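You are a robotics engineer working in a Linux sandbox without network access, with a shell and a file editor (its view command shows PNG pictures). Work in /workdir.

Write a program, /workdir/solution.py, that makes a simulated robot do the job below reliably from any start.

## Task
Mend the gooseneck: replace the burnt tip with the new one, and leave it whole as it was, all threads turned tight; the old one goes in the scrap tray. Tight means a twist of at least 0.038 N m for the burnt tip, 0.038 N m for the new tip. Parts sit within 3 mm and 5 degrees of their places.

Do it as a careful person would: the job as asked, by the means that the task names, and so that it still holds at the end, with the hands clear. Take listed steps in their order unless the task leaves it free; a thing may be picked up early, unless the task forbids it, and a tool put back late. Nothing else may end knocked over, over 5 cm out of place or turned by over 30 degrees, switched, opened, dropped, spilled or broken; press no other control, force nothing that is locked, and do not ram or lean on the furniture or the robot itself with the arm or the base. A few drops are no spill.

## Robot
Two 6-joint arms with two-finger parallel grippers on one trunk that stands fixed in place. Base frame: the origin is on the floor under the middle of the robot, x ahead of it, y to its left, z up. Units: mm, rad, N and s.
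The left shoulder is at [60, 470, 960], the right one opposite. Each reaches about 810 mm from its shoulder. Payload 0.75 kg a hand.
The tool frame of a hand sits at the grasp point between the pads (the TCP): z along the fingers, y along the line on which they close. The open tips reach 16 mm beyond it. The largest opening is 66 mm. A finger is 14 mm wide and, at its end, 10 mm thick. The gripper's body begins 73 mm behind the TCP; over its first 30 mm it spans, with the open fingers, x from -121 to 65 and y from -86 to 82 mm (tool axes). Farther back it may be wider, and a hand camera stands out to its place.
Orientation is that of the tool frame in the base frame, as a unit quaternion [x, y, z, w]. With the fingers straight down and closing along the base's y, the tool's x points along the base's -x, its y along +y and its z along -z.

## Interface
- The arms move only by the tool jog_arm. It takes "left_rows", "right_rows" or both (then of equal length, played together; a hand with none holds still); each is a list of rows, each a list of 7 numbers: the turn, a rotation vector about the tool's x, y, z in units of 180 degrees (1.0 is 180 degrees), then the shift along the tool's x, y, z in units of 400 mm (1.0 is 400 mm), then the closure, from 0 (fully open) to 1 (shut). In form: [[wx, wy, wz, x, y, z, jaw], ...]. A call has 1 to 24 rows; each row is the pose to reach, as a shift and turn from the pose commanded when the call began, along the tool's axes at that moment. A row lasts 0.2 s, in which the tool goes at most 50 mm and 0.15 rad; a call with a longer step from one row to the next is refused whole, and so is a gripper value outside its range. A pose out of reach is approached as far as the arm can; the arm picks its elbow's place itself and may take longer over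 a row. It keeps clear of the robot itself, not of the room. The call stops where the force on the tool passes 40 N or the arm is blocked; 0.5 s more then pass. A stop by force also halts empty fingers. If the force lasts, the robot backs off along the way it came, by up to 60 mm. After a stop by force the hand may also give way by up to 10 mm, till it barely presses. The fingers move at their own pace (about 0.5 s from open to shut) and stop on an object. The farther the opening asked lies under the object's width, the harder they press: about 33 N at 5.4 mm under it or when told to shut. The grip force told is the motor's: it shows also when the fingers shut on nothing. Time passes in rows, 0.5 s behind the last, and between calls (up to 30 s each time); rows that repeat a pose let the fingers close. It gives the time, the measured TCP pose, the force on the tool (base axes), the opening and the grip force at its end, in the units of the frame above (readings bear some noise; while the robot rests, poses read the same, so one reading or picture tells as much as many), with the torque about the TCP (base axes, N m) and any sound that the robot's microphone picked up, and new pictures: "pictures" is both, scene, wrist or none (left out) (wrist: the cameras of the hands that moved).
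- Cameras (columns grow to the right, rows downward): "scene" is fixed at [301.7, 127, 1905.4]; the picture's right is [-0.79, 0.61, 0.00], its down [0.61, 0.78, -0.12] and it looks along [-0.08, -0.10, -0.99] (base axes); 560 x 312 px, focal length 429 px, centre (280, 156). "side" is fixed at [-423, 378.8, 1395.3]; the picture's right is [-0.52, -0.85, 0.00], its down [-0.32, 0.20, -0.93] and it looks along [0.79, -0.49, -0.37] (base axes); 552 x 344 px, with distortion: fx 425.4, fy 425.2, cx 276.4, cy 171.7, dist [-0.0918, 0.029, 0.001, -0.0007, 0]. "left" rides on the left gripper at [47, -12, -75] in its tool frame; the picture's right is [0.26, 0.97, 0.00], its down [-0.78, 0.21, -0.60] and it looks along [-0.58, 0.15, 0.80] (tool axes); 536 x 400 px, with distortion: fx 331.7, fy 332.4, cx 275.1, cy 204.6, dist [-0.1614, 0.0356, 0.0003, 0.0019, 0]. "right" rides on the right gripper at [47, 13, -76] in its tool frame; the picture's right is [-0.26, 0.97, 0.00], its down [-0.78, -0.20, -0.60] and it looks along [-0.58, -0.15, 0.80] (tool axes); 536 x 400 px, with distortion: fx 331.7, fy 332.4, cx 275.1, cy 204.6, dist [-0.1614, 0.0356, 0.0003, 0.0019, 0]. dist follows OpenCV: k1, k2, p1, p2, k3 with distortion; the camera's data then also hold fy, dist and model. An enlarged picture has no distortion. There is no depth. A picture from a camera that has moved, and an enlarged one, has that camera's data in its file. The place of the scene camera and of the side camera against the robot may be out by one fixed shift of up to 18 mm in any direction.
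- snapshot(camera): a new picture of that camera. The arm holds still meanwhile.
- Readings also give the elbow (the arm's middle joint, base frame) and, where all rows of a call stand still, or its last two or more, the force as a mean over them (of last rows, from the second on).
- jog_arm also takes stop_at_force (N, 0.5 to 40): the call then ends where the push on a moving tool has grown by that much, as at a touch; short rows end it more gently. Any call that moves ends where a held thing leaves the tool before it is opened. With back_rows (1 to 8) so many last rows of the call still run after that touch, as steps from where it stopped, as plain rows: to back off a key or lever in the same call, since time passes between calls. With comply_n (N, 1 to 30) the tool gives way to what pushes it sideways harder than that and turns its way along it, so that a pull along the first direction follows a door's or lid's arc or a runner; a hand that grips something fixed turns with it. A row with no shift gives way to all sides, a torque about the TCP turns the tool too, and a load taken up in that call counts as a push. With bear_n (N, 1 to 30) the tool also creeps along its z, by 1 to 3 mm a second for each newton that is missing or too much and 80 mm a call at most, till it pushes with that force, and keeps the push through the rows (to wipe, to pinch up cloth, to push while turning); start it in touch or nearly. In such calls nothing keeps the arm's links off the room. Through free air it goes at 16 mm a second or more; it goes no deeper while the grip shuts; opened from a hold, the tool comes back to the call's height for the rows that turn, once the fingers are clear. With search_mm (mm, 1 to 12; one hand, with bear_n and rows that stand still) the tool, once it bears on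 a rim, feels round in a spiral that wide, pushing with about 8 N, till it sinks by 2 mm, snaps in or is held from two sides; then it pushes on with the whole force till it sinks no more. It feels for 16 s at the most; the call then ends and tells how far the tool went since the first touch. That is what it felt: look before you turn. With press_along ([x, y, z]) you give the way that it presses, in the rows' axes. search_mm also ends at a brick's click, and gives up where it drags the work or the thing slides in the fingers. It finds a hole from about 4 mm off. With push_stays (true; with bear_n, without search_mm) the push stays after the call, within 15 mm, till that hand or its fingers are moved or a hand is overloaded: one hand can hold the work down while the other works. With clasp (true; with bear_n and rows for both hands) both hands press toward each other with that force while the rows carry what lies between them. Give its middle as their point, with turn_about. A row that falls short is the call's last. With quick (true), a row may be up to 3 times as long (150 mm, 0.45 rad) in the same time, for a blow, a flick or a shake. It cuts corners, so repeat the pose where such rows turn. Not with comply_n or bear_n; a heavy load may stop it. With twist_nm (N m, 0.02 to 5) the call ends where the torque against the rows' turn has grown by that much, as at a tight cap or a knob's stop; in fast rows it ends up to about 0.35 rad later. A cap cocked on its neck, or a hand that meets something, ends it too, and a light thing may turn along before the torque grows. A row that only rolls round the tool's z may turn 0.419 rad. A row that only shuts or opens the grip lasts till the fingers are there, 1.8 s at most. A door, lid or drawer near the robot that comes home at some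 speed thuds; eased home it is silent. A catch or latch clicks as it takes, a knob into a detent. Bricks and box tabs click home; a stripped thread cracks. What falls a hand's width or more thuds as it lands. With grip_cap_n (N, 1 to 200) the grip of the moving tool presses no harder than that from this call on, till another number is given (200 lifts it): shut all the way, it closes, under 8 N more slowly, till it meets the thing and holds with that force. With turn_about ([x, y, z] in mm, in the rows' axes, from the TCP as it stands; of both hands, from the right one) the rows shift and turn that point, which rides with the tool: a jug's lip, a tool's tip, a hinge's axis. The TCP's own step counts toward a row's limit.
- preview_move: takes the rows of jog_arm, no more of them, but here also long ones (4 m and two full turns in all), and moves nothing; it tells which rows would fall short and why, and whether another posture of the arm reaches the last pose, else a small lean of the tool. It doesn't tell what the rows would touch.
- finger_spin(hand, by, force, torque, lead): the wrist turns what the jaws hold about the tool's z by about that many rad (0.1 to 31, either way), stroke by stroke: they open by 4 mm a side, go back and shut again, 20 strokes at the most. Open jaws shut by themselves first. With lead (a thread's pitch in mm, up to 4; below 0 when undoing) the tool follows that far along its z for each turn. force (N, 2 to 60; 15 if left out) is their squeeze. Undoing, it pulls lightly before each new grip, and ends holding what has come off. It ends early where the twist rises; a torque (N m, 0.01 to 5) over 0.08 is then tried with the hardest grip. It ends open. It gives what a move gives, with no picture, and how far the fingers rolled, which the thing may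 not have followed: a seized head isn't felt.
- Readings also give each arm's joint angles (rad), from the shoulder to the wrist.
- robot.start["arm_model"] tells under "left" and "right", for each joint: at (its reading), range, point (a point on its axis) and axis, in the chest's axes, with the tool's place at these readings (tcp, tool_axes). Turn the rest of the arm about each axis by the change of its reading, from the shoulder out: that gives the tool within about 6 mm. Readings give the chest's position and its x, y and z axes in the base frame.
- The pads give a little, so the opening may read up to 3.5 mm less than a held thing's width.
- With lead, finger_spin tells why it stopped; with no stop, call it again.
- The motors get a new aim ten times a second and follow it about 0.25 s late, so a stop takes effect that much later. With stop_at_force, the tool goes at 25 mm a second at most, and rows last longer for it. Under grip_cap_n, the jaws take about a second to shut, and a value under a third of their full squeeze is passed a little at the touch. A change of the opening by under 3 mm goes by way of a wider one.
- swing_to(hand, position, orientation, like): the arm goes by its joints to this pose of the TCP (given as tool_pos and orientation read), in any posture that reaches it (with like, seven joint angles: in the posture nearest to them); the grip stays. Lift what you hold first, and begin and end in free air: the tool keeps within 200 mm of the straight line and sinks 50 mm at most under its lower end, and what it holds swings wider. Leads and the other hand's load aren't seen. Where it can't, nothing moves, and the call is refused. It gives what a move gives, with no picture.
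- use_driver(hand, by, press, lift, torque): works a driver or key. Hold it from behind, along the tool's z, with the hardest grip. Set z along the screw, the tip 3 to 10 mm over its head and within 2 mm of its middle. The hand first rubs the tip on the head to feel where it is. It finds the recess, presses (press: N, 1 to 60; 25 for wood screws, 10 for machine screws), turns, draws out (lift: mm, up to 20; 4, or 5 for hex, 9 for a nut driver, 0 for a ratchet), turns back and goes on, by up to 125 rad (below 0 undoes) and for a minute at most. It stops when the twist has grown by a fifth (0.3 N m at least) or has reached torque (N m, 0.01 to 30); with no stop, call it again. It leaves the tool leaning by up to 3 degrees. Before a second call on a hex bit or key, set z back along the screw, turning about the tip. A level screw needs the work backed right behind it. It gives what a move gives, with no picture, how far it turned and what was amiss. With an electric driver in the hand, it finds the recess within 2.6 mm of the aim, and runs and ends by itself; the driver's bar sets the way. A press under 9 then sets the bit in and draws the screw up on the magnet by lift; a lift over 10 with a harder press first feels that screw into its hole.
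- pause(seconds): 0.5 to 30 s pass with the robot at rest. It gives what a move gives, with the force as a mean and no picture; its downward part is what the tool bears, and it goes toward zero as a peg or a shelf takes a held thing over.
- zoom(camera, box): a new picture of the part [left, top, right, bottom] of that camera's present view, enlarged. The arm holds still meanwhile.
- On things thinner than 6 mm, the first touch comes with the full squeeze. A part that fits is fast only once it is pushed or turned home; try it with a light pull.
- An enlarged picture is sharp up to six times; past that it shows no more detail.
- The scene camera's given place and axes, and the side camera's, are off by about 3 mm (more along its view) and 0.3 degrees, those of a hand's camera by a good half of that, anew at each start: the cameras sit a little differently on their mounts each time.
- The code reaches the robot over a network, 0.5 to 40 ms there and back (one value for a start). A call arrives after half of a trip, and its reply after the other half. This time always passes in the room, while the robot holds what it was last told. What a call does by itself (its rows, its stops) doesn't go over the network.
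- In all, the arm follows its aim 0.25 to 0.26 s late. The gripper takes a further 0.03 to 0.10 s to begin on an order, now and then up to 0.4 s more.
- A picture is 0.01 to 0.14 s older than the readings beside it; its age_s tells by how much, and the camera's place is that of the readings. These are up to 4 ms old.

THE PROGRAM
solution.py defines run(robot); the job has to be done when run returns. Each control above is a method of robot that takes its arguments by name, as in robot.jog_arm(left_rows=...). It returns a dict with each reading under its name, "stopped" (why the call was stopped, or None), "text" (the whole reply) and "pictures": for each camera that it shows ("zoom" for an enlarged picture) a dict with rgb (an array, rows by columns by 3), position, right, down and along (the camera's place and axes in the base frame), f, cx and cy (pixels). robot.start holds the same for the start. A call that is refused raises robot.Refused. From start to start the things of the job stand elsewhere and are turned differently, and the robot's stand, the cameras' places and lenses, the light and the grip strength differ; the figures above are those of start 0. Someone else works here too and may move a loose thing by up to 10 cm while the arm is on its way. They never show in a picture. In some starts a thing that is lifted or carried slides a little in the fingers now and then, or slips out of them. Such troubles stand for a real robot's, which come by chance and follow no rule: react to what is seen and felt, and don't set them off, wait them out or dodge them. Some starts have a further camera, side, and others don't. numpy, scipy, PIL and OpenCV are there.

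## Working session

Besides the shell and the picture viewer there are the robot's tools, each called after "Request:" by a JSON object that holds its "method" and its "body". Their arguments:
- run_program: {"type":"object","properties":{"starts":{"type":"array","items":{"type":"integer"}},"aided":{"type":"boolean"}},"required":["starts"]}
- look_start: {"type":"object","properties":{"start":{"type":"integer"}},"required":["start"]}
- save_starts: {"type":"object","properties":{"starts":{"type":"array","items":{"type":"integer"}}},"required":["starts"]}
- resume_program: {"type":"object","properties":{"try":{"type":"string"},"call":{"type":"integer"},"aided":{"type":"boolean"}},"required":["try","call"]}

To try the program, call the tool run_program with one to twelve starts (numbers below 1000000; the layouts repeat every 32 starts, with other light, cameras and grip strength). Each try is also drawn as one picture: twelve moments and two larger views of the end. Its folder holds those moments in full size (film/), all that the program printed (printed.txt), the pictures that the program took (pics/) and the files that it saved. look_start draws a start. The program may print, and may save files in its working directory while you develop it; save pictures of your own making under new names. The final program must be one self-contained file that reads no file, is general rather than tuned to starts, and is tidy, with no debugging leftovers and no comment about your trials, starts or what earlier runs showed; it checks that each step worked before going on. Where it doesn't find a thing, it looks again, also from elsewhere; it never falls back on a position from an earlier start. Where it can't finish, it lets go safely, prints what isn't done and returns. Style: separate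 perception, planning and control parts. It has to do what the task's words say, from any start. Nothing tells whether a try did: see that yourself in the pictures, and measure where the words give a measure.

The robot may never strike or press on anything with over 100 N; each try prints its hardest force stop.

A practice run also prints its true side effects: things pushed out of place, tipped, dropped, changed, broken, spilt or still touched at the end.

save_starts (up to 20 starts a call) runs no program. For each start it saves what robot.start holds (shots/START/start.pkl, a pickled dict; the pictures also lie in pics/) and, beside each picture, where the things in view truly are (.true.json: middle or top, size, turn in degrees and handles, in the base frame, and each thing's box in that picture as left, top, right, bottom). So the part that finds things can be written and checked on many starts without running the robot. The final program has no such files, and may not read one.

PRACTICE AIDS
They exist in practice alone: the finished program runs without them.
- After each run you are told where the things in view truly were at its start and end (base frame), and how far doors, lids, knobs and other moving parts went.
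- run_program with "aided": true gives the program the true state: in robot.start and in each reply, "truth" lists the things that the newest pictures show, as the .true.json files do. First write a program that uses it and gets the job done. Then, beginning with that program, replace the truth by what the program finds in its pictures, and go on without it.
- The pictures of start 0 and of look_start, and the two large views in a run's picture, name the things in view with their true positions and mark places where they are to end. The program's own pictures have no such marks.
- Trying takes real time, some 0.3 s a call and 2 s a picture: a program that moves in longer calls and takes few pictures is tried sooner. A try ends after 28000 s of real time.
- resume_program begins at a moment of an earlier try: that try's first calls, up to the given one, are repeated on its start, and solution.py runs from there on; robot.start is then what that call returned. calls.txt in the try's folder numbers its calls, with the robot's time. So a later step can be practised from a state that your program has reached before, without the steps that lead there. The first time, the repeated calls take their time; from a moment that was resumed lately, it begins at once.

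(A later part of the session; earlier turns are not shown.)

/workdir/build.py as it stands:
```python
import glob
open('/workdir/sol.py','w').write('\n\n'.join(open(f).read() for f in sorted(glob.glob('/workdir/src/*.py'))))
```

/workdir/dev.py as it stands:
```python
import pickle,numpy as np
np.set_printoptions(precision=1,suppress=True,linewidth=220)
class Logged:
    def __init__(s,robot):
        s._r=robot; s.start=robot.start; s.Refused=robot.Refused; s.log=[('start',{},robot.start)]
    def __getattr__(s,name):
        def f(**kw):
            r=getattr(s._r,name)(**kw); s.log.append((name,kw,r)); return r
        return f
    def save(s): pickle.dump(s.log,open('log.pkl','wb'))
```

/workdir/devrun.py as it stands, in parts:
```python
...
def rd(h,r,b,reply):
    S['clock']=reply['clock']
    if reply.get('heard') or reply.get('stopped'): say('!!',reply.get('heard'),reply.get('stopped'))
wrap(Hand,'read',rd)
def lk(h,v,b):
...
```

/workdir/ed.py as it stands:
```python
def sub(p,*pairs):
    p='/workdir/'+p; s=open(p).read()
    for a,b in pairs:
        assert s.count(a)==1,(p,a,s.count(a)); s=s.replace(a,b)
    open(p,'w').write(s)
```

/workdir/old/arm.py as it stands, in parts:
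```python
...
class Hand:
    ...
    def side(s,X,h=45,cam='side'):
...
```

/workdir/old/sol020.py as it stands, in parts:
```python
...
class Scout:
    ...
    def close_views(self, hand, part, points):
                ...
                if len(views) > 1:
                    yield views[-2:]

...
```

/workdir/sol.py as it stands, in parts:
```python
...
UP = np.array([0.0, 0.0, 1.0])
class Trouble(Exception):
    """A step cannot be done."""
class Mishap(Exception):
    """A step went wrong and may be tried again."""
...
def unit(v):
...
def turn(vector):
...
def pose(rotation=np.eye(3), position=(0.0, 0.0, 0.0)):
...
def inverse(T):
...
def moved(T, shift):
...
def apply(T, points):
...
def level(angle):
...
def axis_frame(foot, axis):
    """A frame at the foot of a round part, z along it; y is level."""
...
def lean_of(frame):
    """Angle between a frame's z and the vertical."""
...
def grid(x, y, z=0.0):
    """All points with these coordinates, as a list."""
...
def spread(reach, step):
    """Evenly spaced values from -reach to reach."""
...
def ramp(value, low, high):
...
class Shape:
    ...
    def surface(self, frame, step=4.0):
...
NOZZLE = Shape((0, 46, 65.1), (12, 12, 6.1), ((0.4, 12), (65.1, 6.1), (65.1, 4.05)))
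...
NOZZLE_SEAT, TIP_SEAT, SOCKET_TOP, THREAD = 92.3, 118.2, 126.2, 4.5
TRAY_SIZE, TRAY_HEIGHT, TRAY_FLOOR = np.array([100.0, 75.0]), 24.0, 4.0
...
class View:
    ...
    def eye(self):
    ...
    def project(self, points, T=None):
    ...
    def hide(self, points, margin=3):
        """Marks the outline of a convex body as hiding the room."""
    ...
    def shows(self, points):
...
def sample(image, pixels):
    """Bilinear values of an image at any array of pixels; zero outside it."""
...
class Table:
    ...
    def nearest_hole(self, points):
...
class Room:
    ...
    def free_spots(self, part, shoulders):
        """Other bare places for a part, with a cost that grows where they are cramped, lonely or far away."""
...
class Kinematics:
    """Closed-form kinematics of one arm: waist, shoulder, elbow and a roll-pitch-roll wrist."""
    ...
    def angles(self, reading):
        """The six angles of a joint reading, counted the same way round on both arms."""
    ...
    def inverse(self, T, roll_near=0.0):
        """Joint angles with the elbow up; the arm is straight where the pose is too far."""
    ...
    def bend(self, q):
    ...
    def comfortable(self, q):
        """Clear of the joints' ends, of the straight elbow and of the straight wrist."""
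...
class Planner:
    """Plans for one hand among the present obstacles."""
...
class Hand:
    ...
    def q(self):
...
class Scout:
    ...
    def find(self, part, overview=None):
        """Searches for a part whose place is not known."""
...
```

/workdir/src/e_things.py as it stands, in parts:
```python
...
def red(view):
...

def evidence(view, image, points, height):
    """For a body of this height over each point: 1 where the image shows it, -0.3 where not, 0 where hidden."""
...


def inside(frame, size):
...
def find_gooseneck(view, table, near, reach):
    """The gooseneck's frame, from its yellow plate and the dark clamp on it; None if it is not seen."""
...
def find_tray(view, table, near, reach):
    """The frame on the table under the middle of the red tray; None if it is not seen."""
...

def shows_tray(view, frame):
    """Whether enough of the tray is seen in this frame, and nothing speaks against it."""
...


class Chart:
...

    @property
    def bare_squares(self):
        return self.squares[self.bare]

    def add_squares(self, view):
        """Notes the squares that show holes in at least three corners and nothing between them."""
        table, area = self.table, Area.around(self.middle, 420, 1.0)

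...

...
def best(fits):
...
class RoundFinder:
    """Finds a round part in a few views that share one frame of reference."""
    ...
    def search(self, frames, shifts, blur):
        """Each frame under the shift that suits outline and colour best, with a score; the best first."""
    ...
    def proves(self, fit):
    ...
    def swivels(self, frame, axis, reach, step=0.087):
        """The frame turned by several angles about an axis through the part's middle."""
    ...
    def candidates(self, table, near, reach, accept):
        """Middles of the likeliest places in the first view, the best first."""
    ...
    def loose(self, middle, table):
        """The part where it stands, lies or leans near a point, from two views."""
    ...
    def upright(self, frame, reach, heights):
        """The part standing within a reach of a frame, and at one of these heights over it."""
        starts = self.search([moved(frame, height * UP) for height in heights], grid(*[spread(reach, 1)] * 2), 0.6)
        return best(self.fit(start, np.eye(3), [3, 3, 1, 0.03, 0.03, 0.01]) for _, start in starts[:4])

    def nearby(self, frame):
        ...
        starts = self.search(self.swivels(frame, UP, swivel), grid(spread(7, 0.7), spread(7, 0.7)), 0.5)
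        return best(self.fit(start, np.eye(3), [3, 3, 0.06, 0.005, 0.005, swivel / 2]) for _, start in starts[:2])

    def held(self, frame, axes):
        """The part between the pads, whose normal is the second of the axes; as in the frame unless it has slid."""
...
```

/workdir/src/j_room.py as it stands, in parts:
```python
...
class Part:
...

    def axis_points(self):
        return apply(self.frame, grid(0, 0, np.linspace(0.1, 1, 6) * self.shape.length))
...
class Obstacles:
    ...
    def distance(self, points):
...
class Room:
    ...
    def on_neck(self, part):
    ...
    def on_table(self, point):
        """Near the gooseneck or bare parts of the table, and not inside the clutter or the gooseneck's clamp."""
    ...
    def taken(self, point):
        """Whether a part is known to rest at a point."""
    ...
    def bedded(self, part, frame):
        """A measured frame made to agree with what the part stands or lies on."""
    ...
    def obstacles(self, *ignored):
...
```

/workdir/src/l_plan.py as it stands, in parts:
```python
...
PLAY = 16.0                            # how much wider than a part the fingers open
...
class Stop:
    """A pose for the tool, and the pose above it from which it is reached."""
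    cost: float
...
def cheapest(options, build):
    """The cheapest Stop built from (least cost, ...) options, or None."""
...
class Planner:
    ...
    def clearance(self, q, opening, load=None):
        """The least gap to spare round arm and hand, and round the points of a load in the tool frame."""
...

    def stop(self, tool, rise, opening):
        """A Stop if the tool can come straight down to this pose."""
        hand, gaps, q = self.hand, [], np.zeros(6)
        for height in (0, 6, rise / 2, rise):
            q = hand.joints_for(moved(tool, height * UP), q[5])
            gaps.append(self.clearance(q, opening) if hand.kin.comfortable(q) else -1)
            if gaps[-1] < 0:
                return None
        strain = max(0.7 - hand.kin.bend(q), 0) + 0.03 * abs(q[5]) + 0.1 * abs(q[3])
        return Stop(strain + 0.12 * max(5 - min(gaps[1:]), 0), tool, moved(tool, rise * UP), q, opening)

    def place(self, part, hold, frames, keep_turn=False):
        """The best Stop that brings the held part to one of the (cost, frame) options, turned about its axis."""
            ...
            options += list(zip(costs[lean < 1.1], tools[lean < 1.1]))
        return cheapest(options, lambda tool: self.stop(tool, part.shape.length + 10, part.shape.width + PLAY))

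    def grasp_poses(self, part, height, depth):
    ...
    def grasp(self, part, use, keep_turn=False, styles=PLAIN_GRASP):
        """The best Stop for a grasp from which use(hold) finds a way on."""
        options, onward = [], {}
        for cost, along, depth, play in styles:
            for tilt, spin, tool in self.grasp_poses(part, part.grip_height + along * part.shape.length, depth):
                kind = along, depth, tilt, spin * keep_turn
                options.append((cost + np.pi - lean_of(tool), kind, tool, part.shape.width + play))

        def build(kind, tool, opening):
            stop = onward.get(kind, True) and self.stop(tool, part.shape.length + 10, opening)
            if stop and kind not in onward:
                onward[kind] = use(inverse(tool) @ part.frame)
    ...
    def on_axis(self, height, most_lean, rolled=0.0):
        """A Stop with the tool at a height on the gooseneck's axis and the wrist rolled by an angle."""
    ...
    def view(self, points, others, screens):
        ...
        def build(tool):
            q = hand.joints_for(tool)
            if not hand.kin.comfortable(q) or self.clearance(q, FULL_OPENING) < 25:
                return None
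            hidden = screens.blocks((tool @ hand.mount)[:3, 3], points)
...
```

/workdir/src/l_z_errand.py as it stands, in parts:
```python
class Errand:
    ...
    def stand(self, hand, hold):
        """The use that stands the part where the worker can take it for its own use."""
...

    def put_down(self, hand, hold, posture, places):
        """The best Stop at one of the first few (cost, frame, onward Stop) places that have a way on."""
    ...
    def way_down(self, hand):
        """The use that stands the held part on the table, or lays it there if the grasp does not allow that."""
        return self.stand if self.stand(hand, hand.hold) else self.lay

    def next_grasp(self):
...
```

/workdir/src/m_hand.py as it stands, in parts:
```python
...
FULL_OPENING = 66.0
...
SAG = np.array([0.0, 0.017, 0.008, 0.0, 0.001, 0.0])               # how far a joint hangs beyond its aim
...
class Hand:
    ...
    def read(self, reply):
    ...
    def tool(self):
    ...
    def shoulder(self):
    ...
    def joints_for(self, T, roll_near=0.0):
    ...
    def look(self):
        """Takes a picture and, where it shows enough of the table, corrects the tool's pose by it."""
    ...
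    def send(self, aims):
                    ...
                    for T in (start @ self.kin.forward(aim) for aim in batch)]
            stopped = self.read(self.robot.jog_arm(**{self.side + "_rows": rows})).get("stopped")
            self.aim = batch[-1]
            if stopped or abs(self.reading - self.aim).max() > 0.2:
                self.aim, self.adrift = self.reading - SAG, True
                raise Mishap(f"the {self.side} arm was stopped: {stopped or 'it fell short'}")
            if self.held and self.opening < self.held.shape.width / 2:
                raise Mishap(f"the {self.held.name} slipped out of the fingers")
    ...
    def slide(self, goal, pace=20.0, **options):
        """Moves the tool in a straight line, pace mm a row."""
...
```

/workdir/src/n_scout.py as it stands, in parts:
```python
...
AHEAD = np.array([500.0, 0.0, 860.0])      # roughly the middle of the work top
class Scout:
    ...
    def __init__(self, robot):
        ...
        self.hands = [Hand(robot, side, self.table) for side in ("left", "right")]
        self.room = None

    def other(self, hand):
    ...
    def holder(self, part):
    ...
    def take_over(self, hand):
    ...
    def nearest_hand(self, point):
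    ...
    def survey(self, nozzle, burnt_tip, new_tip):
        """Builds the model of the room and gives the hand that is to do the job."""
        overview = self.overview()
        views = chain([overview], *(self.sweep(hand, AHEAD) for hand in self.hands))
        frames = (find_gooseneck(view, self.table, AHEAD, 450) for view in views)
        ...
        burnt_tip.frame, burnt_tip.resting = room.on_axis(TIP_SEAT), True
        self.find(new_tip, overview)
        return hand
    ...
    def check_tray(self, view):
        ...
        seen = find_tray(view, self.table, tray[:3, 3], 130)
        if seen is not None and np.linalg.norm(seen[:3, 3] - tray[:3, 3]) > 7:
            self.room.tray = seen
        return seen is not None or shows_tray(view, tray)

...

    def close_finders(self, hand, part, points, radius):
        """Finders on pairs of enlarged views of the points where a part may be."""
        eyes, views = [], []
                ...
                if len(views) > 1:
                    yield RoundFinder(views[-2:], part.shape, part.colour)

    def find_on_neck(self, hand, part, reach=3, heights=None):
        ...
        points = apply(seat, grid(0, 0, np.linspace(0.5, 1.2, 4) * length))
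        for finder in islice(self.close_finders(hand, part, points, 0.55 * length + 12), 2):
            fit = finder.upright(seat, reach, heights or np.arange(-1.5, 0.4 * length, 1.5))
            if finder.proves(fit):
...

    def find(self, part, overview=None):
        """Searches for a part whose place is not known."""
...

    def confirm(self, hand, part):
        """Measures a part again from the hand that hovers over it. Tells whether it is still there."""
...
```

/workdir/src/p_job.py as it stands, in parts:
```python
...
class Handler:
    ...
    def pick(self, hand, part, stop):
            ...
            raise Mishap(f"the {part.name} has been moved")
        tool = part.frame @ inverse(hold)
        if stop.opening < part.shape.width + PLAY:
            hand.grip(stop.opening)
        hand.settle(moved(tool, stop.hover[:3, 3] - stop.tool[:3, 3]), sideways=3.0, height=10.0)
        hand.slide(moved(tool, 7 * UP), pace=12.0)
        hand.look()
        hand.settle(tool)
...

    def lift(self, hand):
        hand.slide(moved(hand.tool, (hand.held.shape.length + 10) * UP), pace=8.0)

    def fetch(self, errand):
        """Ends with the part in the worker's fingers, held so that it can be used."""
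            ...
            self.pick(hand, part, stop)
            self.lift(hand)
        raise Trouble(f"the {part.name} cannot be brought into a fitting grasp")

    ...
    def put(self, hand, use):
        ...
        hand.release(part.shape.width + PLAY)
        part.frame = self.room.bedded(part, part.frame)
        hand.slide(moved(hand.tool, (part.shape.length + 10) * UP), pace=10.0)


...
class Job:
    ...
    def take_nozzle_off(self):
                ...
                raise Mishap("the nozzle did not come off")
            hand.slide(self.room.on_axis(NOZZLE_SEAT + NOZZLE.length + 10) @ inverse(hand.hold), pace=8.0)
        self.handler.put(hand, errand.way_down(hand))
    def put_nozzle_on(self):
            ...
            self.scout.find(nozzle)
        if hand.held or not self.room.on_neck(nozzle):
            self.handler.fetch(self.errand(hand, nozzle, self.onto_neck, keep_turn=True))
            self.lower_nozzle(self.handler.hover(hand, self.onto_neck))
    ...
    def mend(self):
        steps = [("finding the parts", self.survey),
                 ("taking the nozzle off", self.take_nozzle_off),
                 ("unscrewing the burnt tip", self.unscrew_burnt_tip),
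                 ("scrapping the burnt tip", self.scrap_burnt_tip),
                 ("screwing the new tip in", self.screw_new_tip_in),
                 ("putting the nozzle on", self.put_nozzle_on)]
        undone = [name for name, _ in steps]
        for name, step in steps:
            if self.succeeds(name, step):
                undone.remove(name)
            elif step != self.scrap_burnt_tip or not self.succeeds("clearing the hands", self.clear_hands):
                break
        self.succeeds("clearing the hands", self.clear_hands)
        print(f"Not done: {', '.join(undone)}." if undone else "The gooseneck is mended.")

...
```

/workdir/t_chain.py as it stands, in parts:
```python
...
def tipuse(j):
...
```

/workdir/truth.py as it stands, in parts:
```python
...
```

```bash
cd /workdir && python3 - <<'E'
import pickle,numpy as np
log=pickle.load(open('/workdir/runs/025_start187/log.pkl','rb'))
for k in (80,81):
    print([ (a,b) for a,b in log[k][2].items() if a not in('text','pictures','truth') and not a.startswith(('left_','right_','chest'))], [l for l in log[k][2]['text'].split('\n') if not l.startswith(('left_','right_','chest','truth'))][:5])
E
cat t_meas.py; python3 - <<'E'
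import pickle,glob,numpy as np,sys
sys.path.insert(0,'/workdir')
from t_data import *
# largest gap between reading and commanded aim per joint in normal runs, and the least x of the tool
for run in sorted(glob.glob('/workdir/runs/024_*')):
    log=pickle.load(open(run+'/log.pkl','rb')); out=[]
    for side in('left','right'):
        k=Kinematics(log[0][2],side); T=None; d=[];xs=[]
        for n,kw,rep in log:
            if n=='swing_to' and kw['hand']==side: T=pose(Rotation.from_quat(kw['orientation']).as_matrix(),kw['position'])
            if n=='jog_arm' and side+'_rows' in kw and T is not None:
                r=np.array(kw[side+'_rows'][-1]); T=T@pose(turn(r[:3]*np.pi),r[3:6]*400); q=k.angles(rep[side+'_joint angles']); d.append(abs(k.inverse(T,q[5])-q)); xs.append(np.r_[T[0,3],q[2]])
        if d: out+=[side[0],np.max(d,0).round(2),'minx %.0f maxelbow %.2f'%(np.min(xs,0)[0],np.max(xs,0)[1])]
    print(run[-3:],*out)
E
```

```text
[('stopped', None), ('clock', 126.2), ("right joints allow a turn about the tool's z of", [1.222, -0.349])] ['clock: 126.2', "right joints allow a turn about the tool's z of: [1.222, -0.349]"]
[('stopped', None), ('clock', 128.6), ('right hand out of reach, approached as far as the arm can', "row 9 (row 9: the arm would meet the robot's body; short by 5.0 mm and 0.087 rad)"), ("right joints allow a turn about the tool's z of", [0.0, -0.698])] ['clock: 128.6', "right hand out of reach, approached as far as the arm can: row 9 (row 9: the arm would meet the robot's body; short by 5.0 mm and 0.087 rad)", "right joints allow a turn about the tool's z of: [0.0, -0.698]"]
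from t_r import *
pat=sys.argv[1] if len(sys.argv)>1 else '0[2-9]*'
for kind in sys.argv[2:] or ('measure','confirm','neck'):
  for r in recs(kind,pat):
    shape,col,_,seat=KIND[r['part']]; vs=views(r); t0=time.time(); finder=RoundFinder(vs,shape,col)
    if kind=='measure': f=finder.loose(r['middle'],r['table'])
    elif kind=='confirm': f=finder.nearby(r['frame'])
    else:
        G=r['G'].copy(); G[2,3]=r['table'].z; f=finder.upright(moved(G,seat*UP),r['reach'],[0] if r['reach']>5 else np.arange(-1,.4*shape.length,1.5))
    F=f.frame
    for k,v in enumerate(vs): draw(v,shape,[F],r['name']+'_%d'%k)
    e=shape.middle(F)-r['true'] if r['true'] is not None else np.full(3,99.)
    cs=[RoundFinder(vs,shape,c).coloured(F) for c in (steel,soot,copper)]
    print(kind[:4],r['name'],r['part'][:3],'q%.2f'%f.share,'col %.2f %.2f %.2f'%tuple(cs),e,'tilt %.0f/%s'%(np.degrees(lean_of(F)),r['tilt']), '<<<' if np.linalg.norm(e)>2.5 else '')
  print('t %.1f'%(time.time()-t0))
162 r [0.01 0.04 0.04 0.01 0.02 0.03] minx 171 maxelbow 2.16
171 r [0.01 0.04 0.03 0.01 0.01 0.03] minx 189 maxelbow 2.11
172 l [0.01 0.03 0.03 0.01 0.01 0.03] minx 192 maxelbow 1.78
173 r [0.01 0.04 0.03 0.   0.01 0.02] minx 260 maxelbow 1.59
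174 r [0.   0.04 0.02 0.   0.01 0.02] minx 259 maxelbow 1.76
175 r [0.01 0.04 0.02 0.01 0.02 0.02] minx 256 maxelbow 2.05
178 r [0.01 0.03 0.03 0.01 0.02 0.03] minx 205 maxelbow 1.88
179 r [0.01 0.03 0.03 0.   0.02 0.02] minx 299 maxelbow 1.59
180 r [0.   0.04 0.02 0.01 0.01 0.03] minx 263 maxelbow 1.59
183 r [0.01 0.04 0.02 0.01 0.01 0.02] minx 297 maxelbow 1.69
184 r [0.01 0.03 0.09 0.01 0.03 0.03] minx 263 maxelbow 2.13
191 r [0.01 0.04 0.03 0.01 0.01 0.02] minx 220 maxelbow 1.67
```

```bash
cd /workdir && python3 - <<'E'
import pickle,glob,numpy as np,collections
for run in sorted(glob.glob('/workdir/runs/02[2-5]_*')):
    try: log=pickle.load(open(run+'/log.pkl','rb'))
    except Exception as e: print(run,e); continue
    seen=collections.OrderedDict()
    for k,(n,kw,rep) in enumerate(log):
        for a,b in rep.items():
            if 'out of reach' in a:
                s=a.split()[0]; seen.setdefault((s[0],tuple(int(round(x/20)*20) for x in rep[s+'_tool_pos']),b[b.find(':')+2:][:70]),k)
    for key,k in list(seen.items())[:3]: print(run[-12:],k,*key)
    del log
E
```

```text
023_start139 153 r (40, -360, 920) the arm would meet the robot's body; short by 14.0 mm and 0.017 rad)
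023_start139 158 r (40, -360, 920) the arm would meet the robot's body; short by 7.0 mm and 0.0 rad)
023_start139 163 r (40, -360, 920) the arm would meet the robot's body; short by 8.0 mm and 0.0 rad)
023_start159 168 r (20, -380, 920) the arm would meet the robot's body; short by 8.0 mm and 0.017 rad)
023_start159 173 r (20, -380, 920) the arm would meet the robot's body; short by 4.0 mm and 0.0 rad)
023_start159 174 r (20, -380, 940) the arm would meet the robot's body; short by 9.0 mm and 0.0 rad)
025_start187 81 r (120, -420, 960) the arm would meet the robot's body; short by 5.0 mm and 0.087 rad)
025_start187 114 r (120, -420, 960) the arm would meet the robot's body; short by 3.0 mm and 0.052 rad)
025_start187 149 r (120, -420, 960) the arm would meet the robot's body; short by 5.0 mm and 0.07 rad)
025_start201 400 l (120, 440, 980) the arm would meet the robot's body; short by 16.0 mm and 0.105 rad)
025_start201 903 l (120, 440, 980) the arm would meet the robot's body; short by 17.0 mm and 0.105 rad)
025_start201 1513 l (420, 60, 1040) the arm is stretched; short by 4.0 mm and 0.0 rad)
```

```bash
cd /workdir && python3 - <<'E'
from ed import sub
sub('src/m_hand.py',('''            stopped = self.read(self.robot.jog_arm(**{self.side + "_rows": rows})).get("stopped")
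            self.aim = batch[-1]
            if stopped or abs(self.reading - self.aim).max() > 0.2:
                self.aim, self.adrift = self.reading - SAG, True
                raise Mishap(f"the {self.side} arm was stopped: {stopped or 'it fell short'}")
''','''            reply = self.read(self.robot.jog_arm(**{self.side + "_rows": rows}))
            self.aim = batch[-1]
            if reply.get("stopped") or "out of reach" in reply["text"] or abs(self.reading - self.aim).max() > 0.2:
                self.aim, self.adrift = self.reading - SAG, True
                raise Mishap(f"the {self.side} arm was stopped: {reply.get('stopped') or 'it fell short'}")
'''))
sub('src/e_things.py',('''def evidence(view''','''def changes(view, earlier):
    """How clearly each pixel of a fixed camera's view differs from an earlier one."""
    now, then = (np.log(cv2.GaussianBlur(each.rgb, (0, 0), 1.0) + 20) for each in (view, earlier))
    return ramp(abs(now - then - np.median(now - then, (0, 1))).max(2), 0.1, 0.3)


def evidence(view'''),
('''        starts = self.search([moved(frame, height * UP) for height in heights], grid(*[spread(reach, 1)] * 2), 0.6)
        return best(self.fit(start, np.eye(3), [3, 3, 1, 0.03, 0.03, 0.01]) for _, start in starts[:4])
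''','''        shifts, doubt = grid(*[spread(reach, 1)] * 2), [3, 3, 1, 0.03, 0.03, 0.0]
        starts = self.search([moved(frame, height * UP) for height in heights], shifts, 0.6)
        fit = best(self.fit(start, np.eye(3), doubt) for _, start in starts[:4])
        if self.proves(fit):
            return fit
        askew = [tilted for _, start in starts[:6] for leaning in self.swivels(start, start[:3, 0], 0.12, 0.06)
                 for tilted in self.swivels(leaning, start[:3, 1], 0.12, 0.06)]
        return best(self.fit(start, np.eye(3), doubt) for _, start in self.search(askew, shifts, 0.6)[:4])
'''),
('''"""The part standing within a reach of a frame, and at one of these heights over it."""''','''"""The part standing, or else askew, within a reach of a frame and at one of these heights over it."""'''),
('[3, 3, 0.06, 0.005, 0.005, swivel / 2]','[3, 3, 0, 0, 0, swivel / 2]'))
sub('src/l_plan.py',
('''    def stop(self, tool, rise, opening):
        """A Stop if the tool can come straight down to this pose."""
        hand, gaps, q = self.hand, [], np.zeros(6)
        for height in (0, 6, rise / 2, rise):
            q = hand.joints_for(moved(tool, height * UP), q[5])
            gaps.append(self.clearance(q, opening) if hand.kin.comfortable(q) else -1)
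            if gaps[-1] < 0:
                return None
        strain = max(0.7 - hand.kin.bend(q), 0) + 0.03 * abs(q[5]) + 0.1 * abs(q[3])
        return Stop(strain + 0.12 * max(5 - min(gaps[1:]), 0), tool, moved(tool, rise * UP), q, opening)
''','''    def stop(self, tool, way, opening, load=None):
        """A Stop if the tool can go straight between this pose and one that is shifted by way."""
        hand, gaps, q = self.hand, [], np.zeros(6)
        for share in (0, 0.12, 0.4, 0.7, 1):
            q = hand.joints_for(moved(tool, share * way), q[5])
            gaps.append(self.clearance(q, opening, load if share > 0.2 else None) if hand.kin.comfortable(q) else -1)
            if gaps[-1] < 3 * share:
                return None
        strain = max(0.7 - hand.kin.bend(q), 0) + 0.03 * abs(q[5]) + 0.1 * abs(q[3])
        return Stop(strain + 0.12 * max(5 - min(gaps[1:]), 0), tool, moved(tool, way), q, opening)
'''),
('''        return cheapest(options, lambda tool: self.stop(tool, part.shape.length + 10, part.shape.width + PLAY))
''','''        return cheapest(options, lambda tool: self.stop(tool, part.lift * UP, part.shape.width + PLAY))
'''),
('''                kind = along, depth, tilt, spin * keep_turn
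                options.append((cost + np.pi - lean_of(tool), kind, tool, part.shape.width + play))

        def build(kind, tool, opening):
            stop = onward.get(kind, True) and self.stop(tool, part.shape.length + 10, opening)
''','''                kind, lean = (along, depth, tilt, spin * keep_turn), np.pi - lean_of(tool)
                options.append((cost + lean, kind, tool, part.lift * UP, part.shape.width + play))
                if lean > 0.5:
                    slant = part.lift * (0.7 * UP - unit(tool[:3, 2] * [1, 1, 0]))
                    options.append((cost + lean + 0.3, kind, tool, slant, part.shape.width + play))

        def build(kind, tool, way, opening):
            stop = onward.get(kind, True) and self.stop(tool, way, opening, apply(inverse(tool), surface))
'''),
('''        options, onward = [], {}
''','''        options, onward, surface = [], {}, part.shape.surface(part.frame, step=8.0)
'''),
('''            if not hand.kin.comfortable(q) or self.clearance(q, FULL_OPENING) < 25:
''','''            near_body = tool[0, 3] < hand.shoulder[0] + 125
            if near_body or not hand.kin.comfortable(q) or self.clearance(q, FULL_OPENING) < 25:
'''),
('"""A pose for the tool, and the pose above it from which it is reached."""','"""A pose for the tool, and the pose in free air from which it is reached."""'))
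sub('src/j_room.py',('''    def axis_points(self):''','''    @property
    def lift(self):
        """How high the part is lifted from its place."""
        return self.shape.length + 10

    def axis_points(self):'''))
sub('src/p_job.py',('''        tool = part.frame @ inverse(hold)
        if stop''','''        tool, way = part.frame @ inverse(hold), stop.hover[:3, 3] - stop.tool[:3, 3]
        if stop'''),
('moved(tool, stop.hover[:3, 3] - stop.tool[:3, 3]), sideways','moved(tool, way), sideways'),
('''        hand.slide(moved(tool, 7 * UP), pace=12.0)
        hand.look()''','''        hand.slide(moved(tool, 7 * way / way[2]), pace=12.0)
        hand.look()'''),
('''    def lift(self, hand):
        hand.slide(moved(hand.tool, (hand.held.shape.length + 10) * UP), pace=8.0)

''',''),
('''            self.lift(hand)
''','''            hand.slide(stop.hover, pace=8.0)
'''),
('(part.shape.length + 10) * UP','part.lift * UP'),
('NOZZLE_SEAT + NOZZLE.length + 10) @','NOZZLE_SEAT + nozzle.lift) @'),
('''        if hand.held or not self.room.on_neck(nozzle):
            self.handler.fetch''','''        if hand.held or not self.room.on_neck(nozzle) or lean_of(nozzle.frame) > 0.04:
            self.handler.fetch'''),
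)
s=open('src/n_scout.py').read()
a=s.index('    def find(self, part'); b=s.index('    def confirm(')
s=s[:a]+'''    def hide_others(self, view, part):
        """Keeps the parts whose places are known from being taken for this one."""
        for other in self.room.parts:
            if other.resting and other is not part:
                view.hide(other.shape.surface(other.frame), margin=2)
        return view

    def leads(self, part, near, possible):
        """Places where a part may be. If it is lost, those where the overview has changed come first."""
        lost = part.frame is not None
        overview = self.overview() if lost else self.first_overview
        if lost:
            change = changes(overview, self.first_overview)
            spread_change = ndimage.maximum_filter(change, 25)

            def likely(point):
                unchanged = overview.shows(point) and sample(spread_change, overview.project(point)) < 0.5
                return possible(point) and not (unchanged and np.linalg.norm(point - near) > 40)

            overview.hide(NOZZLE.surface(self.room.on_axis(NOZZLE_SEAT)))
            finder = RoundFinder([self.hide_others(overview, part)], part.shape, lambda view: change)
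            yield from finder.candidates(self.table, near, 400, possible)[:3]
        for accept in (likely if lost else possible, possible):
            for view in self.searching_views(near, overview):
                yield from RoundFinder([view], part.shape, part.colour).candidates(self.table, near, 400, accept)[:2]
            overview = None

    def find(self, part):
        """Searches for a part whose place is not known."""
        room, refuted = self.room, []
        if part.resting or self.holder(part):
            return
        near = room.gooseneck[:3, 3] if part.frame is None else np.r_[part.middle[:2], self.table.z]
        if part.frame is not None and room.on_neck(part) and self.find_on_neck(self.nearest_hand(near), part):
            return

        def possible(point):
            refuted_twice = sum(np.linalg.norm((point - other)[:2]) < 12 for other in refuted) > 1
            return room.on_table(point) and not room.taken(point) and not refuted_twice

        for middle in self.leads(part, near, possible):
            if possible(middle) and self.measure(part, middle):
                return
            refuted.append(middle)
        raise Trouble(f"the {part.name} is nowhere to be seen")

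    def measure(self, part, middle, reach=12):
        """Measures a part that may rest within a reach of a point. Tells whether it is there."""
        hand, length = self.nearest_hand(middle), part.shape.length
        self.take_over(hand)
        points = np.r_[middle[:2], self.table.z + 13] + length / 4 * np.r_[np.eye(3), -np.eye(2, 3)]
        points = points[self.room.obstacles(part).distance(points) > 3]
        if not len(points):
            return False
        for views in islice(self.close_pairs(hand, part, points, 0.55 * length + reach), 2):
            self.check_tray(hand.last_view)
            finder = RoundFinder([self.hide_others(view, part) for view in views], part.shape, part.colour)
            fit = finder.loose(middle, self.table)
            if finder.proves(fit) and not self.room.taken(part.shape.middle(fit.frame)):
                part.frame, part.resting = self.room.bedded(part, fit.frame), True
                return True
        return False

'''+s[b:]
open('src/n_scout.py','w').write(s)
sub('src/n_scout.py',('''    def close_finders(self, hand, part, points, radius):
        """Finders on pairs of enlarged views of the points where a part may be."""''','''    def close_pairs(self, hand, part, points, radius):
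        """Pairs of enlarged views of the points where a part may be."""'''),
('yield RoundFinder(views[-2:], part.shape, part.colour)','yield views[-2:]'),
('''        for finder in islice(self.close_finders(hand, part, points, 0.55 * length + 12), 2):
''','''        for views in islice(self.close_pairs(hand, part, points, 0.55 * length + 12), 2):
            finder = RoundFinder(views, part.shape, part.colour)
'''),
('''        self.room = None
''','''        self.room = self.first_overview = None
'''),
('''        overview = self.overview()
        views = chain''','''        overview = self.first_overview = self.overview()
        views = chain'''),
('self.find(new_tip, overview)','self.find(new_tip)'),
('''        if seen is not None and np.linalg.norm(seen[:3, 3] - tray[:3, 3]) > 7:
            self.room.tray = seen
''','''        if seen is not None and np.linalg.norm(seen[:3, 3] - tray[:3, 3]) > (5 if tray_share(view, seen) > 0.85 else 22):
            self.room.tray = seen
'''))
sub('src/e_things.py',('''def shows_tray(view, frame):''','''def tray_share(view, frame):
    return evidence(view, red(view), inside(frame, TRAY_SIZE), TRAY_HEIGHT).mean()


def shows_tray(view, frame):'''))
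E
python3 build.py; cat t_r.py; cat > t_tray.py <<'E'
from t_ov import *
for run in sys.argv[1:]:
    log,v,tb=overview(run); G=find_gooseneck(v,tb,AHEAD,450); T=find_tray(v,tb,G[:3,3],500); tr={t['name']:t for t in log[0][2]['truth']}
    true=np.array(tr['scrap tray']['centre'][:2]); o=[]
    for w in [v]+looks(log,tb,24):
        s=find_tray(w,tb,T[:3,3],130)
        if s is not None:
            e=s[:2,3]-true; off=tb.nearest_hole(np.r_[np.array(tr['push-on nozzle']['centre'][:2])+25,0])[:2]-25-np.array(tr['push-on nozzle']['centre'][:2])
            e=(e-off+25)%50-25; o.append('%.2f:%.0f'%(tray_share(w,s),np.linalg.norm(e)))
    print(run[-3:],*o)
E
python3 t_tray.py 024_start191 024_start184 024_start162 024_start171 025_start200 024_start173 024_start179
```

```text
from sol import *
import pickle,glob,mont,time,sys
np.set_printoptions(precision=1,suppress=True,linewidth=200)
from truth import truth
KIND={'nozzle':(NOZZLE,steel,'push-on nozzle',NOZZLE_SEAT),'burnt tip':(TIP,soot,'burnt tip',TIP_SEAT),'new tip':(TIP,copper,'new tip',TIP_SEAT)}
def views(r):
    out=[]
    for s in r['views']:
        v=View(s['picture'],s['T'])
        for side in s['sides']: v.hide(apply(s['tool'],finger_sections(s['opening'],side).reshape(-1,3)))
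        out.append(v)
    return out
def recs(kind,pat='0[2-9]*'):
    for p in sorted(glob.glob(f'runs/{pat}/rec.pkl')):
        R=pickle.load(open(p,'rb')); st=int(p.split('start')[1].split('/')[0]); G0=np.array(truth(st%32)['push-on nozzle']['centre'][:2])
        Gs=[r['G'] for r in R if r['kind']!='neck'] or [R[-1]['G']]
        for r in R:
            if r['kind']!=kind: continue
            r['name']='%d_%d'%(st,r['call']); r['off']=np.r_[Gs[-1][:2,3]-G0,r['table'].z-850]
            t=r['truth'].get(KIND[r['part']][2]); r['true']=None if t is None else np.array(t['centre'])+r['off']; r['tilt']=t and t['tilt']
            yield r
def draw(v,shape,Fs,name):
    im=v.rgb[...,::-1].astype(np.uint8).copy(); im[...,0][v.clear<.5]=110
    for F,col in zip(Fs,((0,255,0),(255,0,255))):
        if F is None: continue
        for p in v.project(shape.outline(F,v.eye)[0]): cv2.circle(im,(int(p[0]*16),int(p[1]*16)),14,col,-1,cv2.LINE_AA,4)
    cv2.imwrite(f'v/r/{name}.jpg',im)
191 0.85:25 0.96:33 0.86:32 0.73:30 0.77:32
184 0.99:28 0.94:33 0.95:33 0.39:21 0.53:34 0.84:33 0.80:33
162 0.92:33 0.72:33 0.96:34 0.79:34 0.79:33 0.80:33 0.76:33 0.56:30 0.85:35 0.81:33 0.98:33 0.95:34 0.65:33
171 0.88:34 0.44:27 0.58:35 0.56:35 0.89:34 0.73:34
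200 1.00:32 0.94:34 0.79:34 0.71:34 0.74:34 0.72:34 0.72:32
173 1.00:31 0.47:34 0.70:35 0.93:34 0.89:34 0.46:17 0.56:34 0.74:35 0.72:34
179 0.93:33 0.48:34 0.84:30 0.73:34 0.64:34 1.00:34 0.82:34 0.62:35 0.79:35 0.74:34
```

```bash
cd /workdir && sed -i "s/\[:2\])+25,0\])\[:2\]-25-/[:2]),0])[:2]-/" t_tray.py && python3 t_tray.py 024_start191 024_start184 024_start162 024_start171 025_start200 024_start173 024_start179
cat > t_lead.py <<'E'
"candidates from the change in the overview, against the truth"
from t_diff import *
import re,time
NAMES={'nozzle':('push-on nozzle',NOZZLE),'burnt tip':('burnt tip',TIP),'new tip':('new tip',TIP)}
for run in sys.argv[1:]:
    log,ov,tb=overviews(run); v0=ov[0][1]; G=find_gooseneck(v0,tb,AHEAD,450); tr0={t['name']:t for t in log[0][2]['truth']}; off=G[:3,3]-np.r_[tr0['push-on nozzle']['centre'][:2],850]
    L=open(f'runs/{run}/trace.txt').read().split('\n')
    for i,l in enumerate(L):
        if ' DROP ' not in l: continue
        k=int(l.split()[0]); name=l.split('DROP ')[1].split(' [')[0]; k1,v=next((x for x in ov if x[0]>k),(0,0))
        if not k1 or k1>k+30: continue
        true=[t for kk in range(k+2,min(k1+60,len(log))) for t in log[kk][2].get('truth') or [] if t['name']==NAMES[name][0]]
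        parts={}
        for m in L[:i]:
            if ' release [' in m and 'nozzle' not in parts: parts['nozzle']=np.array(re.findall(r'-?[\d.]+',m.split('release')[1])[:3],float)
        t0=time.time(); ch=changes(v,v0); v.hide(NOZZLE.surface(moved(G,NOZZLE_SEAT*UP)))
        if name!='nozzle': v.hide(NOZZLE.surface(pose(position=G[:3,3]+parts['nozzle'])),margin=2)
        c=RoundFinder([v],NAMES[name][1],lambda _:ch).candidates(tb,G[:3,3],400,lambda p:True)[:4]
        print(run[-3:],name,'true',true and (np.array(true[0]['centre'])+off-G[:3,3]).round(),[(x-G[:3,3]).astype(int).tolist() for x in c],'%.0fs'%(time.time()-t0))
    del log
E
python3 t_lead.py $(cd runs; ls -d 025_*)
```

```text
191 0.85:11 0.96:2 0.86:3 0.73:6 0.77:4
184 0.99:8 0.94:3 0.95:3 0.39:22 0.53:2 0.84:3 0.80:2
162 0.92:3 0.72:2 0.96:2 0.79:2 0.79:3 0.80:4 0.76:3 0.56:5 0.85:1 0.81:2 0.98:2 0.95:2 0.65:2
171 0.88:2 0.44:8 0.58:1 0.56:1 0.89:1 0.73:1
200 1.00:4 0.94:2 0.79:1 0.71:1 0.74:1 0.72:1 0.72:3
173 1.00:5 0.47:3 0.70:1 0.93:1 0.89:2 0.46:18 0.56:1 0.74:1 0.72:2
179 0.93:3 0.48:2 0.84:7 0.73:1 0.64:2 1.00:2 0.82:1 0.62:1 0.79:0 0.74:1
186 new tip true [76.  6. 18.] [[75, 10, 18], [60, 181, 5], [60, 180, 5], [-84, 397, 18]] 1s
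187 nozzle true [140. -58.  12.] [[-220, -323, 11], [-230, -317, 11], [-181, -289, 12], [-181, -292, 12]] 1s
188 nozzle true [ 43. -40.  32.] [[41, -36, 32], [-80, 370, 32]] 0s
193 burnt tip true [ 77. -52.   5.] [[75, -49, 5], [-185, -407, 5], [-189, -398, 5], [-257, -409, 5]] 1s
195 nozzle true [91. 79. 12.] [[94, 99, 12], [95, 98, 12], [-77, 350, 32]] 1s
195 new tip true [-17.  10.  26.] [[-17, 13, 18], [118, 85, 18], [29, 212, 5], [65, 103, 18]] 1s
197 nozzle true [-8.  1. 20.] [[-26, 6, 32], [18, 2, 12]] 0s
199 burnt tip true [96. 43.  5.] [[102, 48, 18], [94, 43, 18], [95, 45, 5], [62, -38, 18]] 1s
199 new tip true [56. 38.  5.] [[84, 42, 5], [84, 41, 5], [53, 38, 5], [92, 46, 18]] 1s
200 burnt tip true [107. 145.   9.] [[105, 144, 5], [105, 147, 5], [-95, 316, 18], [-77, 313, 18]] 1s
200 nozzle true [168. 293.  12.] [[161, 292, 12], [209, 158, 12], [81, 157, 12], [208, -52, 12]] 1s
201 nozzle true [ -21.    8. -780.] [[80, 192, 32], [24, 257, 12], [20, 0, 12], [43, 171, 32]] 1s
205 burnt tip true [13. 14. 26.] [[14, 18, 18], [-80, 354, 18], [197, -48, 18], [23, 55, 18]] 2s
205 nozzle true [ 90. -15.  12.] [[90, -10, 12], [13, 24, 32], [-51, 415, 12], [-95, 343, 32]] 1s
211 nozzle true [  2.   2. 137.] [[18, -1, 12], [-157, -410, 12], [-74, 375, 32], [-183, -410, 12]] 1s
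```

```bash
cd /workdir && python3 - <<'E'
from ed import sub
sub('src/n_scout.py',('''        if seen is not None and np.linalg.norm(seen[:3, 3] - tray[:3, 3]) > (5 if tray_share(view, seen) > 0.85 else 22):
            self.room.tray = seen
        return seen is not None or shows_tray(view, tray)
''','''        if seen is None:
            return shows_tray(view, tray)
        if np.linalg.norm(seen[:3, 3] - tray[:3, 3]) > (5 if tray_share(view, seen) > 0.6 else 25):
            self.room.tray = seen
        return True
'''))
E
python3 build.py; (timeout 550 python3 t_chain.py > /tmp/chain.txt 2>&1 &) ; timeout 500 python3 t_meas.py '025_start2[01][17]' neck 2>&1 | tail -12; timeout 300 python3 t_meas.py '024_*' confirm | awk '{print $2,$3,$4,$9,$10,$11,$12,$13,$14,$15,$16}' | tr '\n' ';' | cut -c1-2500
```

```text
neck 201_1528 noz q0.25 col 0.02 0.43 0.14 [-16.2   5.3 962.2] tilt 7/90 <<<
neck 201_1528 noz q0.23 col 0.30 0.43 0.06 [-12.   -5.1 962.2] tilt 9/90 <<<
neck 207_18 noz q0.91 col 0.95 0.05 0.00 [-0.   0.  -0.3] tilt 0/0 
neck 207_65 noz q0.63 col 0.99 0.08 0.00 [-0.1 -0.5 -0.5] tilt 5/5 
neck 207_65 noz q0.68 col 0.76 0.18 0.00 [-0.3 -0.3 -0.9] tilt 3/5 
neck 207_265 new q0.84 col 0.00 0.68 0.98 [0.1 0.2 0.3] tilt 0/0 
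neck 207_295 noz q0.86 col 0.92 0.04 0.00 [-0.3  0.6  0.6] tilt 5/5 
neck 207_322 noz q0.95 col 0.95 0.19 0.02 [0.4 0.7 0.1] tilt 1/1 
neck 211_18 noz q0.97 col 0.95 0.01 0.00 [-0.   0.  -0.1] tilt 0/0 
neck 211_68 noz q0.95 col 0.95 0.06 0.00 [ 0.3  0.1 -0.1] tilt 5/5 
neck 211_68 noz q0.94 col 0.79 0.06 0.00 [ 0.1  0.1 -0.3] tilt 5/5 
t 2.1
162_94 noz q0.92 [ 0. -0.1 -0.2] tilt 0/0  ;162_208 new q0.98 [-0.5 0.4 0.2] tilt 0/0   ;162_309 noz q0.95 [-0.4 -0. 0.6] tilt 0/0   ;171_30 noz q0.92 [ 0.1 -0. -0.2] tilt 0/0  ;171_142 new q0.92 [ 0.7 -0.5 0.2] tilt 90/90  ;171_173 new q0.92 [-0.7 -0.4 0.2] tilt 90/90   ;171_207 new q0.93 [-0.6 0.6 0.2] tilt 0/0   ;171_297 noz q0.92 [ 0.1 -0.5 0.6] tilt 0/0  ;172_32 noz q0.91 [ 0. -0. -0.2] tilt 0/0  ;172_138 new q0.97 [-0.9 0.6 0.2] tilt 0/0   ;172_232 noz q0.91 [ 2.1 -0.5 0.4] tilt 0/0  ;173_32 noz q0.95 [ 0. -0.1 -0.2] tilt 0/0  ;173_144 new q0.98 [-0.2 -1.1 0. ] tilt 0/0  ;173_240 noz q0.92 [-0.8 -0.9 0.5] tilt 0/0   ;174_33 noz q0.88 [ 0.2 0. -0.2] tilt 0/0  ;174_139 new q0.90 [ 0.4 -0.2 0.2] tilt 0/0  ;174_230 noz q0.85 [-0.2 0.2 0.6] tilt 0/0   ;175_31 noz q0.93 [ 0.1 0. -0.2] tilt 0/0  ;175_131 new q0.98 [-0.1 -1. 0.1] tilt 0/0   ;175_230 noz q0.89 [-0.5 -1.3 0.5] tilt 0/0   ;178_31 noz q0.87 [ 0.1 -0.2 -0.2] tilt 0/0  ;178_143 new q0.91 [0.3 0.7 0.1] tilt 0/0   ;178_243 noz q0.88 [-1.1 -1.2 0.5] tilt 0/0   ;179_32 noz q0.89 [ 0.2 -0.1 -0.2] tilt 0/0  ;179_140 new q0.95 [0.1 0.2 0.1] tilt 0/0   ;179_233 noz q0.93 [0.3 0.2 0.4] tilt 0/0   ;180_31 noz q0.81 [ 0.1 -0. -0.2] tilt 0/0  ;180_139 new q0.87 [-0.3 -1.9 0.1] tilt 0/0   ;180_237 noz q0.90 [-1. -1.5 0.6] tilt 0/0   ;183_33 noz q0.95 [ 0.2 -0.1 -0.2] tilt 0/0  ;183_138 new q0.93 [ 0.3 -0.2 0.1] tilt 0/0  ;183_233 noz q0.94 [-0. -0.2 0.5] tilt 0/0   ;184_30 noz q0.89 [ 0.1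 -0. -0.2] tilt 0/0  ;184_159 new q0.96 [-0.8 0.6 0.2] tilt 0/0   ;184_269 noz q0.87 [-0.4 -1.1 0.6] tilt 0/0   ;191_31 noz q0.95 [-0. -0.2 -0.2] tilt 0/0   ;191_155 new q0.87 [0.2 0. 0.2] tilt 0/0   ;191_185 new q0.99 [0.1 0.4 0.2] tilt 0/0   ;191_297 noz q0.96 [0.3 0.9 0.5] tilt 0/0   ;0.2          ;
```

```bash
cd /workdir && sleep 200; cat /tmp/chain.txt | cut -c1-110 | awk '{printf "%s | ", $0} END {print ""}'
```

```text
0 l [125 125] ['use'] 17.3s | 1 r [ 75 -75] ['use'] 7.1s | 2 r [ 75 -75] ['use'] 9.9s | 3 r [ 75 -75] ['use'] 8.7s | 4 r [ 75 -75] ['r:stand l25/25', 'use'] 12.5s | 5 r [  75 -125] ['use'] 7.3s | 6 r [75 75] ['r:lay l0/0', 'r:stand l35/55', 'use'] 42.9s | 7 r [ 75 -75] ['use'] 5.8s | 8 l [-75 175] ['use'] 20.5s | 9 l [ 25 175] ['use'] 10.1s | 10 r [ 75 -75] ['r:stand l25/25', 'use'] 11.8s | 11 r [ 75 -75] ['r:lay l0/0', 'r:stand l50/40', 'use'] 18.1s | 12 l [ 75 175] ['use'] 7.3s | 13 r [ 75 -75] ['use'] 5.2s | 14 r [ 75 -75] ['use'] 6.5s | 15 r [125 -25] ['use'] 6.2s | 16 r [-125  -75] handover [-125   25] ['use'] ['use'] 49.9s | 
```

```bash
cd /workdir && python3 - <<'E'
from ed import sub
sub('src/l_z_errand.py',('''    def put_down(self''','''    def leave(self, hand, hold):
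        """The use that lets the part go just over a bare place, turned as it is now."""
        frame = hand.tool @ hold
        under = np.r_[self.part.shape.middle(frame)[:2], self.part.shape.surface(frame)[:, 2].min()]
        frames = [(cost + gap / 4, moved(frame, spot - under + gap * UP))
                  for cost, spot in self.room.free_spots(self.part, [hand.shoulder])[:12] for gap in (0, 6, 14)]
        return Planner(hand, self.room, self.part).place(self.part, hold, frames, keep_turn=True)

    def put_down(self'''),
('''        """The use that stands the held part on the table, or lays it there if the grasp does not allow that."""
        return self.stand if self.stand(hand, hand.hold) else self.lay
''','''        """The best use that the grasp allows for getting the held part on the table."""
        return next((use for use in (self.stand, self.lay) if use(hand, hand.hold)), self.leave)
'''))
sub('src/p_job.py',('''        part.frame = self.room.bedded(part, part.frame)
        hand.slide(''','''        part.frame = self.room.bedded(part, part.frame)
        part.resting = np.sin(2 * lean_of(part.frame)) ** 2 < 0.08
        hand.slide('''),
('''        steps = [("finding the parts", self.survey),
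                 ("taking the nozzle off", self.take_nozzle_off),
                 ("unscrewing the burnt tip", self.unscrew_burnt_tip),
                 ("scrapping the burnt tip", self.scrap_burnt_tip),
                 ("screwing the new tip in", self.screw_new_tip_in),
                 ("putting the nozzle on", self.put_nozzle_on)]
        undone = [name for name, _ in steps]
        for name, step in steps:
            if self.succeeds(name, step):
                undone.remove(name)
            elif step != self.scrap_burnt_tip or not self.succeeds("clearing the hands", self.clear_hands):
                break
        self.succeeds("clearing the hands", self.clear_hands)
''','''        """Runs the steps in order. Only the scrapping may be put off, and is then tried again at the end."""
        scrapping = "scrapping the burnt tip"
        undone = {"finding the parts": self.survey,
                  "taking the nozzle off": self.take_nozzle_off,
                  "unscrewing the burnt tip": self.unscrew_burnt_tip,
                  scrapping: self.scrap_burnt_tip,
                  "screwing the new tip in": self.screw_new_tip_in,
                  "putting the nozzle on": self.put_nozzle_on}
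        for name in [*undone, scrapping]:
            if name not in undone or self.succeeds(name, undone[name]):
                undone.pop(name, None)
            elif name != scrapping or not self.succeeds("clearing the hands", self.clear_hands):
                break
        self.succeeds("clearing the hands", self.clear_hands)
'''))
E
sleep 120; tail -n +18 /tmp/chain.txt | cut -c1-110 | awk '{printf "%s | ", $0} END {print ""}'; python3 build.py
cat > t_case.py <<'E'
from t_chain import *
for i,which,c,ax in ((3,'t',(-17,10,26),UP),(5,'n',(-8,1,20),level(0)),(5,'n',(-8,1,20),level(np.pi)),(13,'t',(13,14,26),UP),(13,'t',(0,10,13.3),level(0.5)),(13,'t',(-14,30,13.3),level(1.57))):
    j=prep(i); P=j.nozzle if which=='n' else j.new_tip; G=j.room.gooseneck[:3,3]; t0=time.time()
    if which=='n': j.new_tip.resting=False
    R=j.room.gooseneck[:3,:3]; P.frame=axis_frame(G+c-P.shape.length/2*ax,ax)
    print(i,which,c,chain_of(j,P,j.onto_neck if which=='n' else tipuse(j)),'%.0fs'%(time.time()-t0),flush=True)
E
timeout 400 python3 t_case.py
```

```text
17 r [ 75 -75] ['r:stand l38/45', 'use'] 7.6s | 18 r [ 75 -75] ['use'] 5.6s | 19 r [ 75 -75] ['use'] 5.4s | 20 r [ 75 -75] ['use'] 6.5s | 21 r [ 75 -75] ['r:stand l20/20', 'use'] 11.6s | 22 r [ 75 -75] ['r:lay l20/20', 'r:stand l50/40', 'use'] 17.6s | 23 r [ 75 -75] ['use'] 6.1s | 24 r [ 75 -75] ['use'] 6.4s | 25 r [ 75 -75] ['l:stand l20/20', 'use'] 15.0s | 26 r [ 75 -75] ['use'] 6.6s | 27 r [ 75 -75] ['use'] 6.1s | 28 r [  75 -125] ['use'] 7.7s | 29 l [125 125] ['l:stand l40/40', 'use'] 26.4s | 30 r [  75 -125] ['r:stand l10/10', 'use'] 9.8s | 31 r [ 75 -75] ['r:stand l15/15', 'use'] 15.6s | 
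3 t (-17, 10, 26) ['r:stand l40/40', 'use'] 9s
5 n (-8, 1, 20) ['r:lay l35/35', 'r:stand l30/60', 'use'] 29s
5 n (-8, 1, 20) ['r:stand l40/50', 'use'] 23s
13 t (13, 14, 26) ['r:stand l40/40', 'use'] 25s
13 t (0, 10, 13.3) ['STUCK'] 1s
13 t (-14, 30, 13.3) ['STUCK'] 1s
```

```bash
cd /workdir && python3 - <<'E'
from ed import sub
sub('devrun.py',('''    S['clock']=reply['clock']
''','''    S['clock']=reply['clock']
    if len(S['robot'].log)>800: raise KeyboardInterrupt('dev cap')
'''))
E
cp sol.py old/sol026.py
```

```text
(no output)
```

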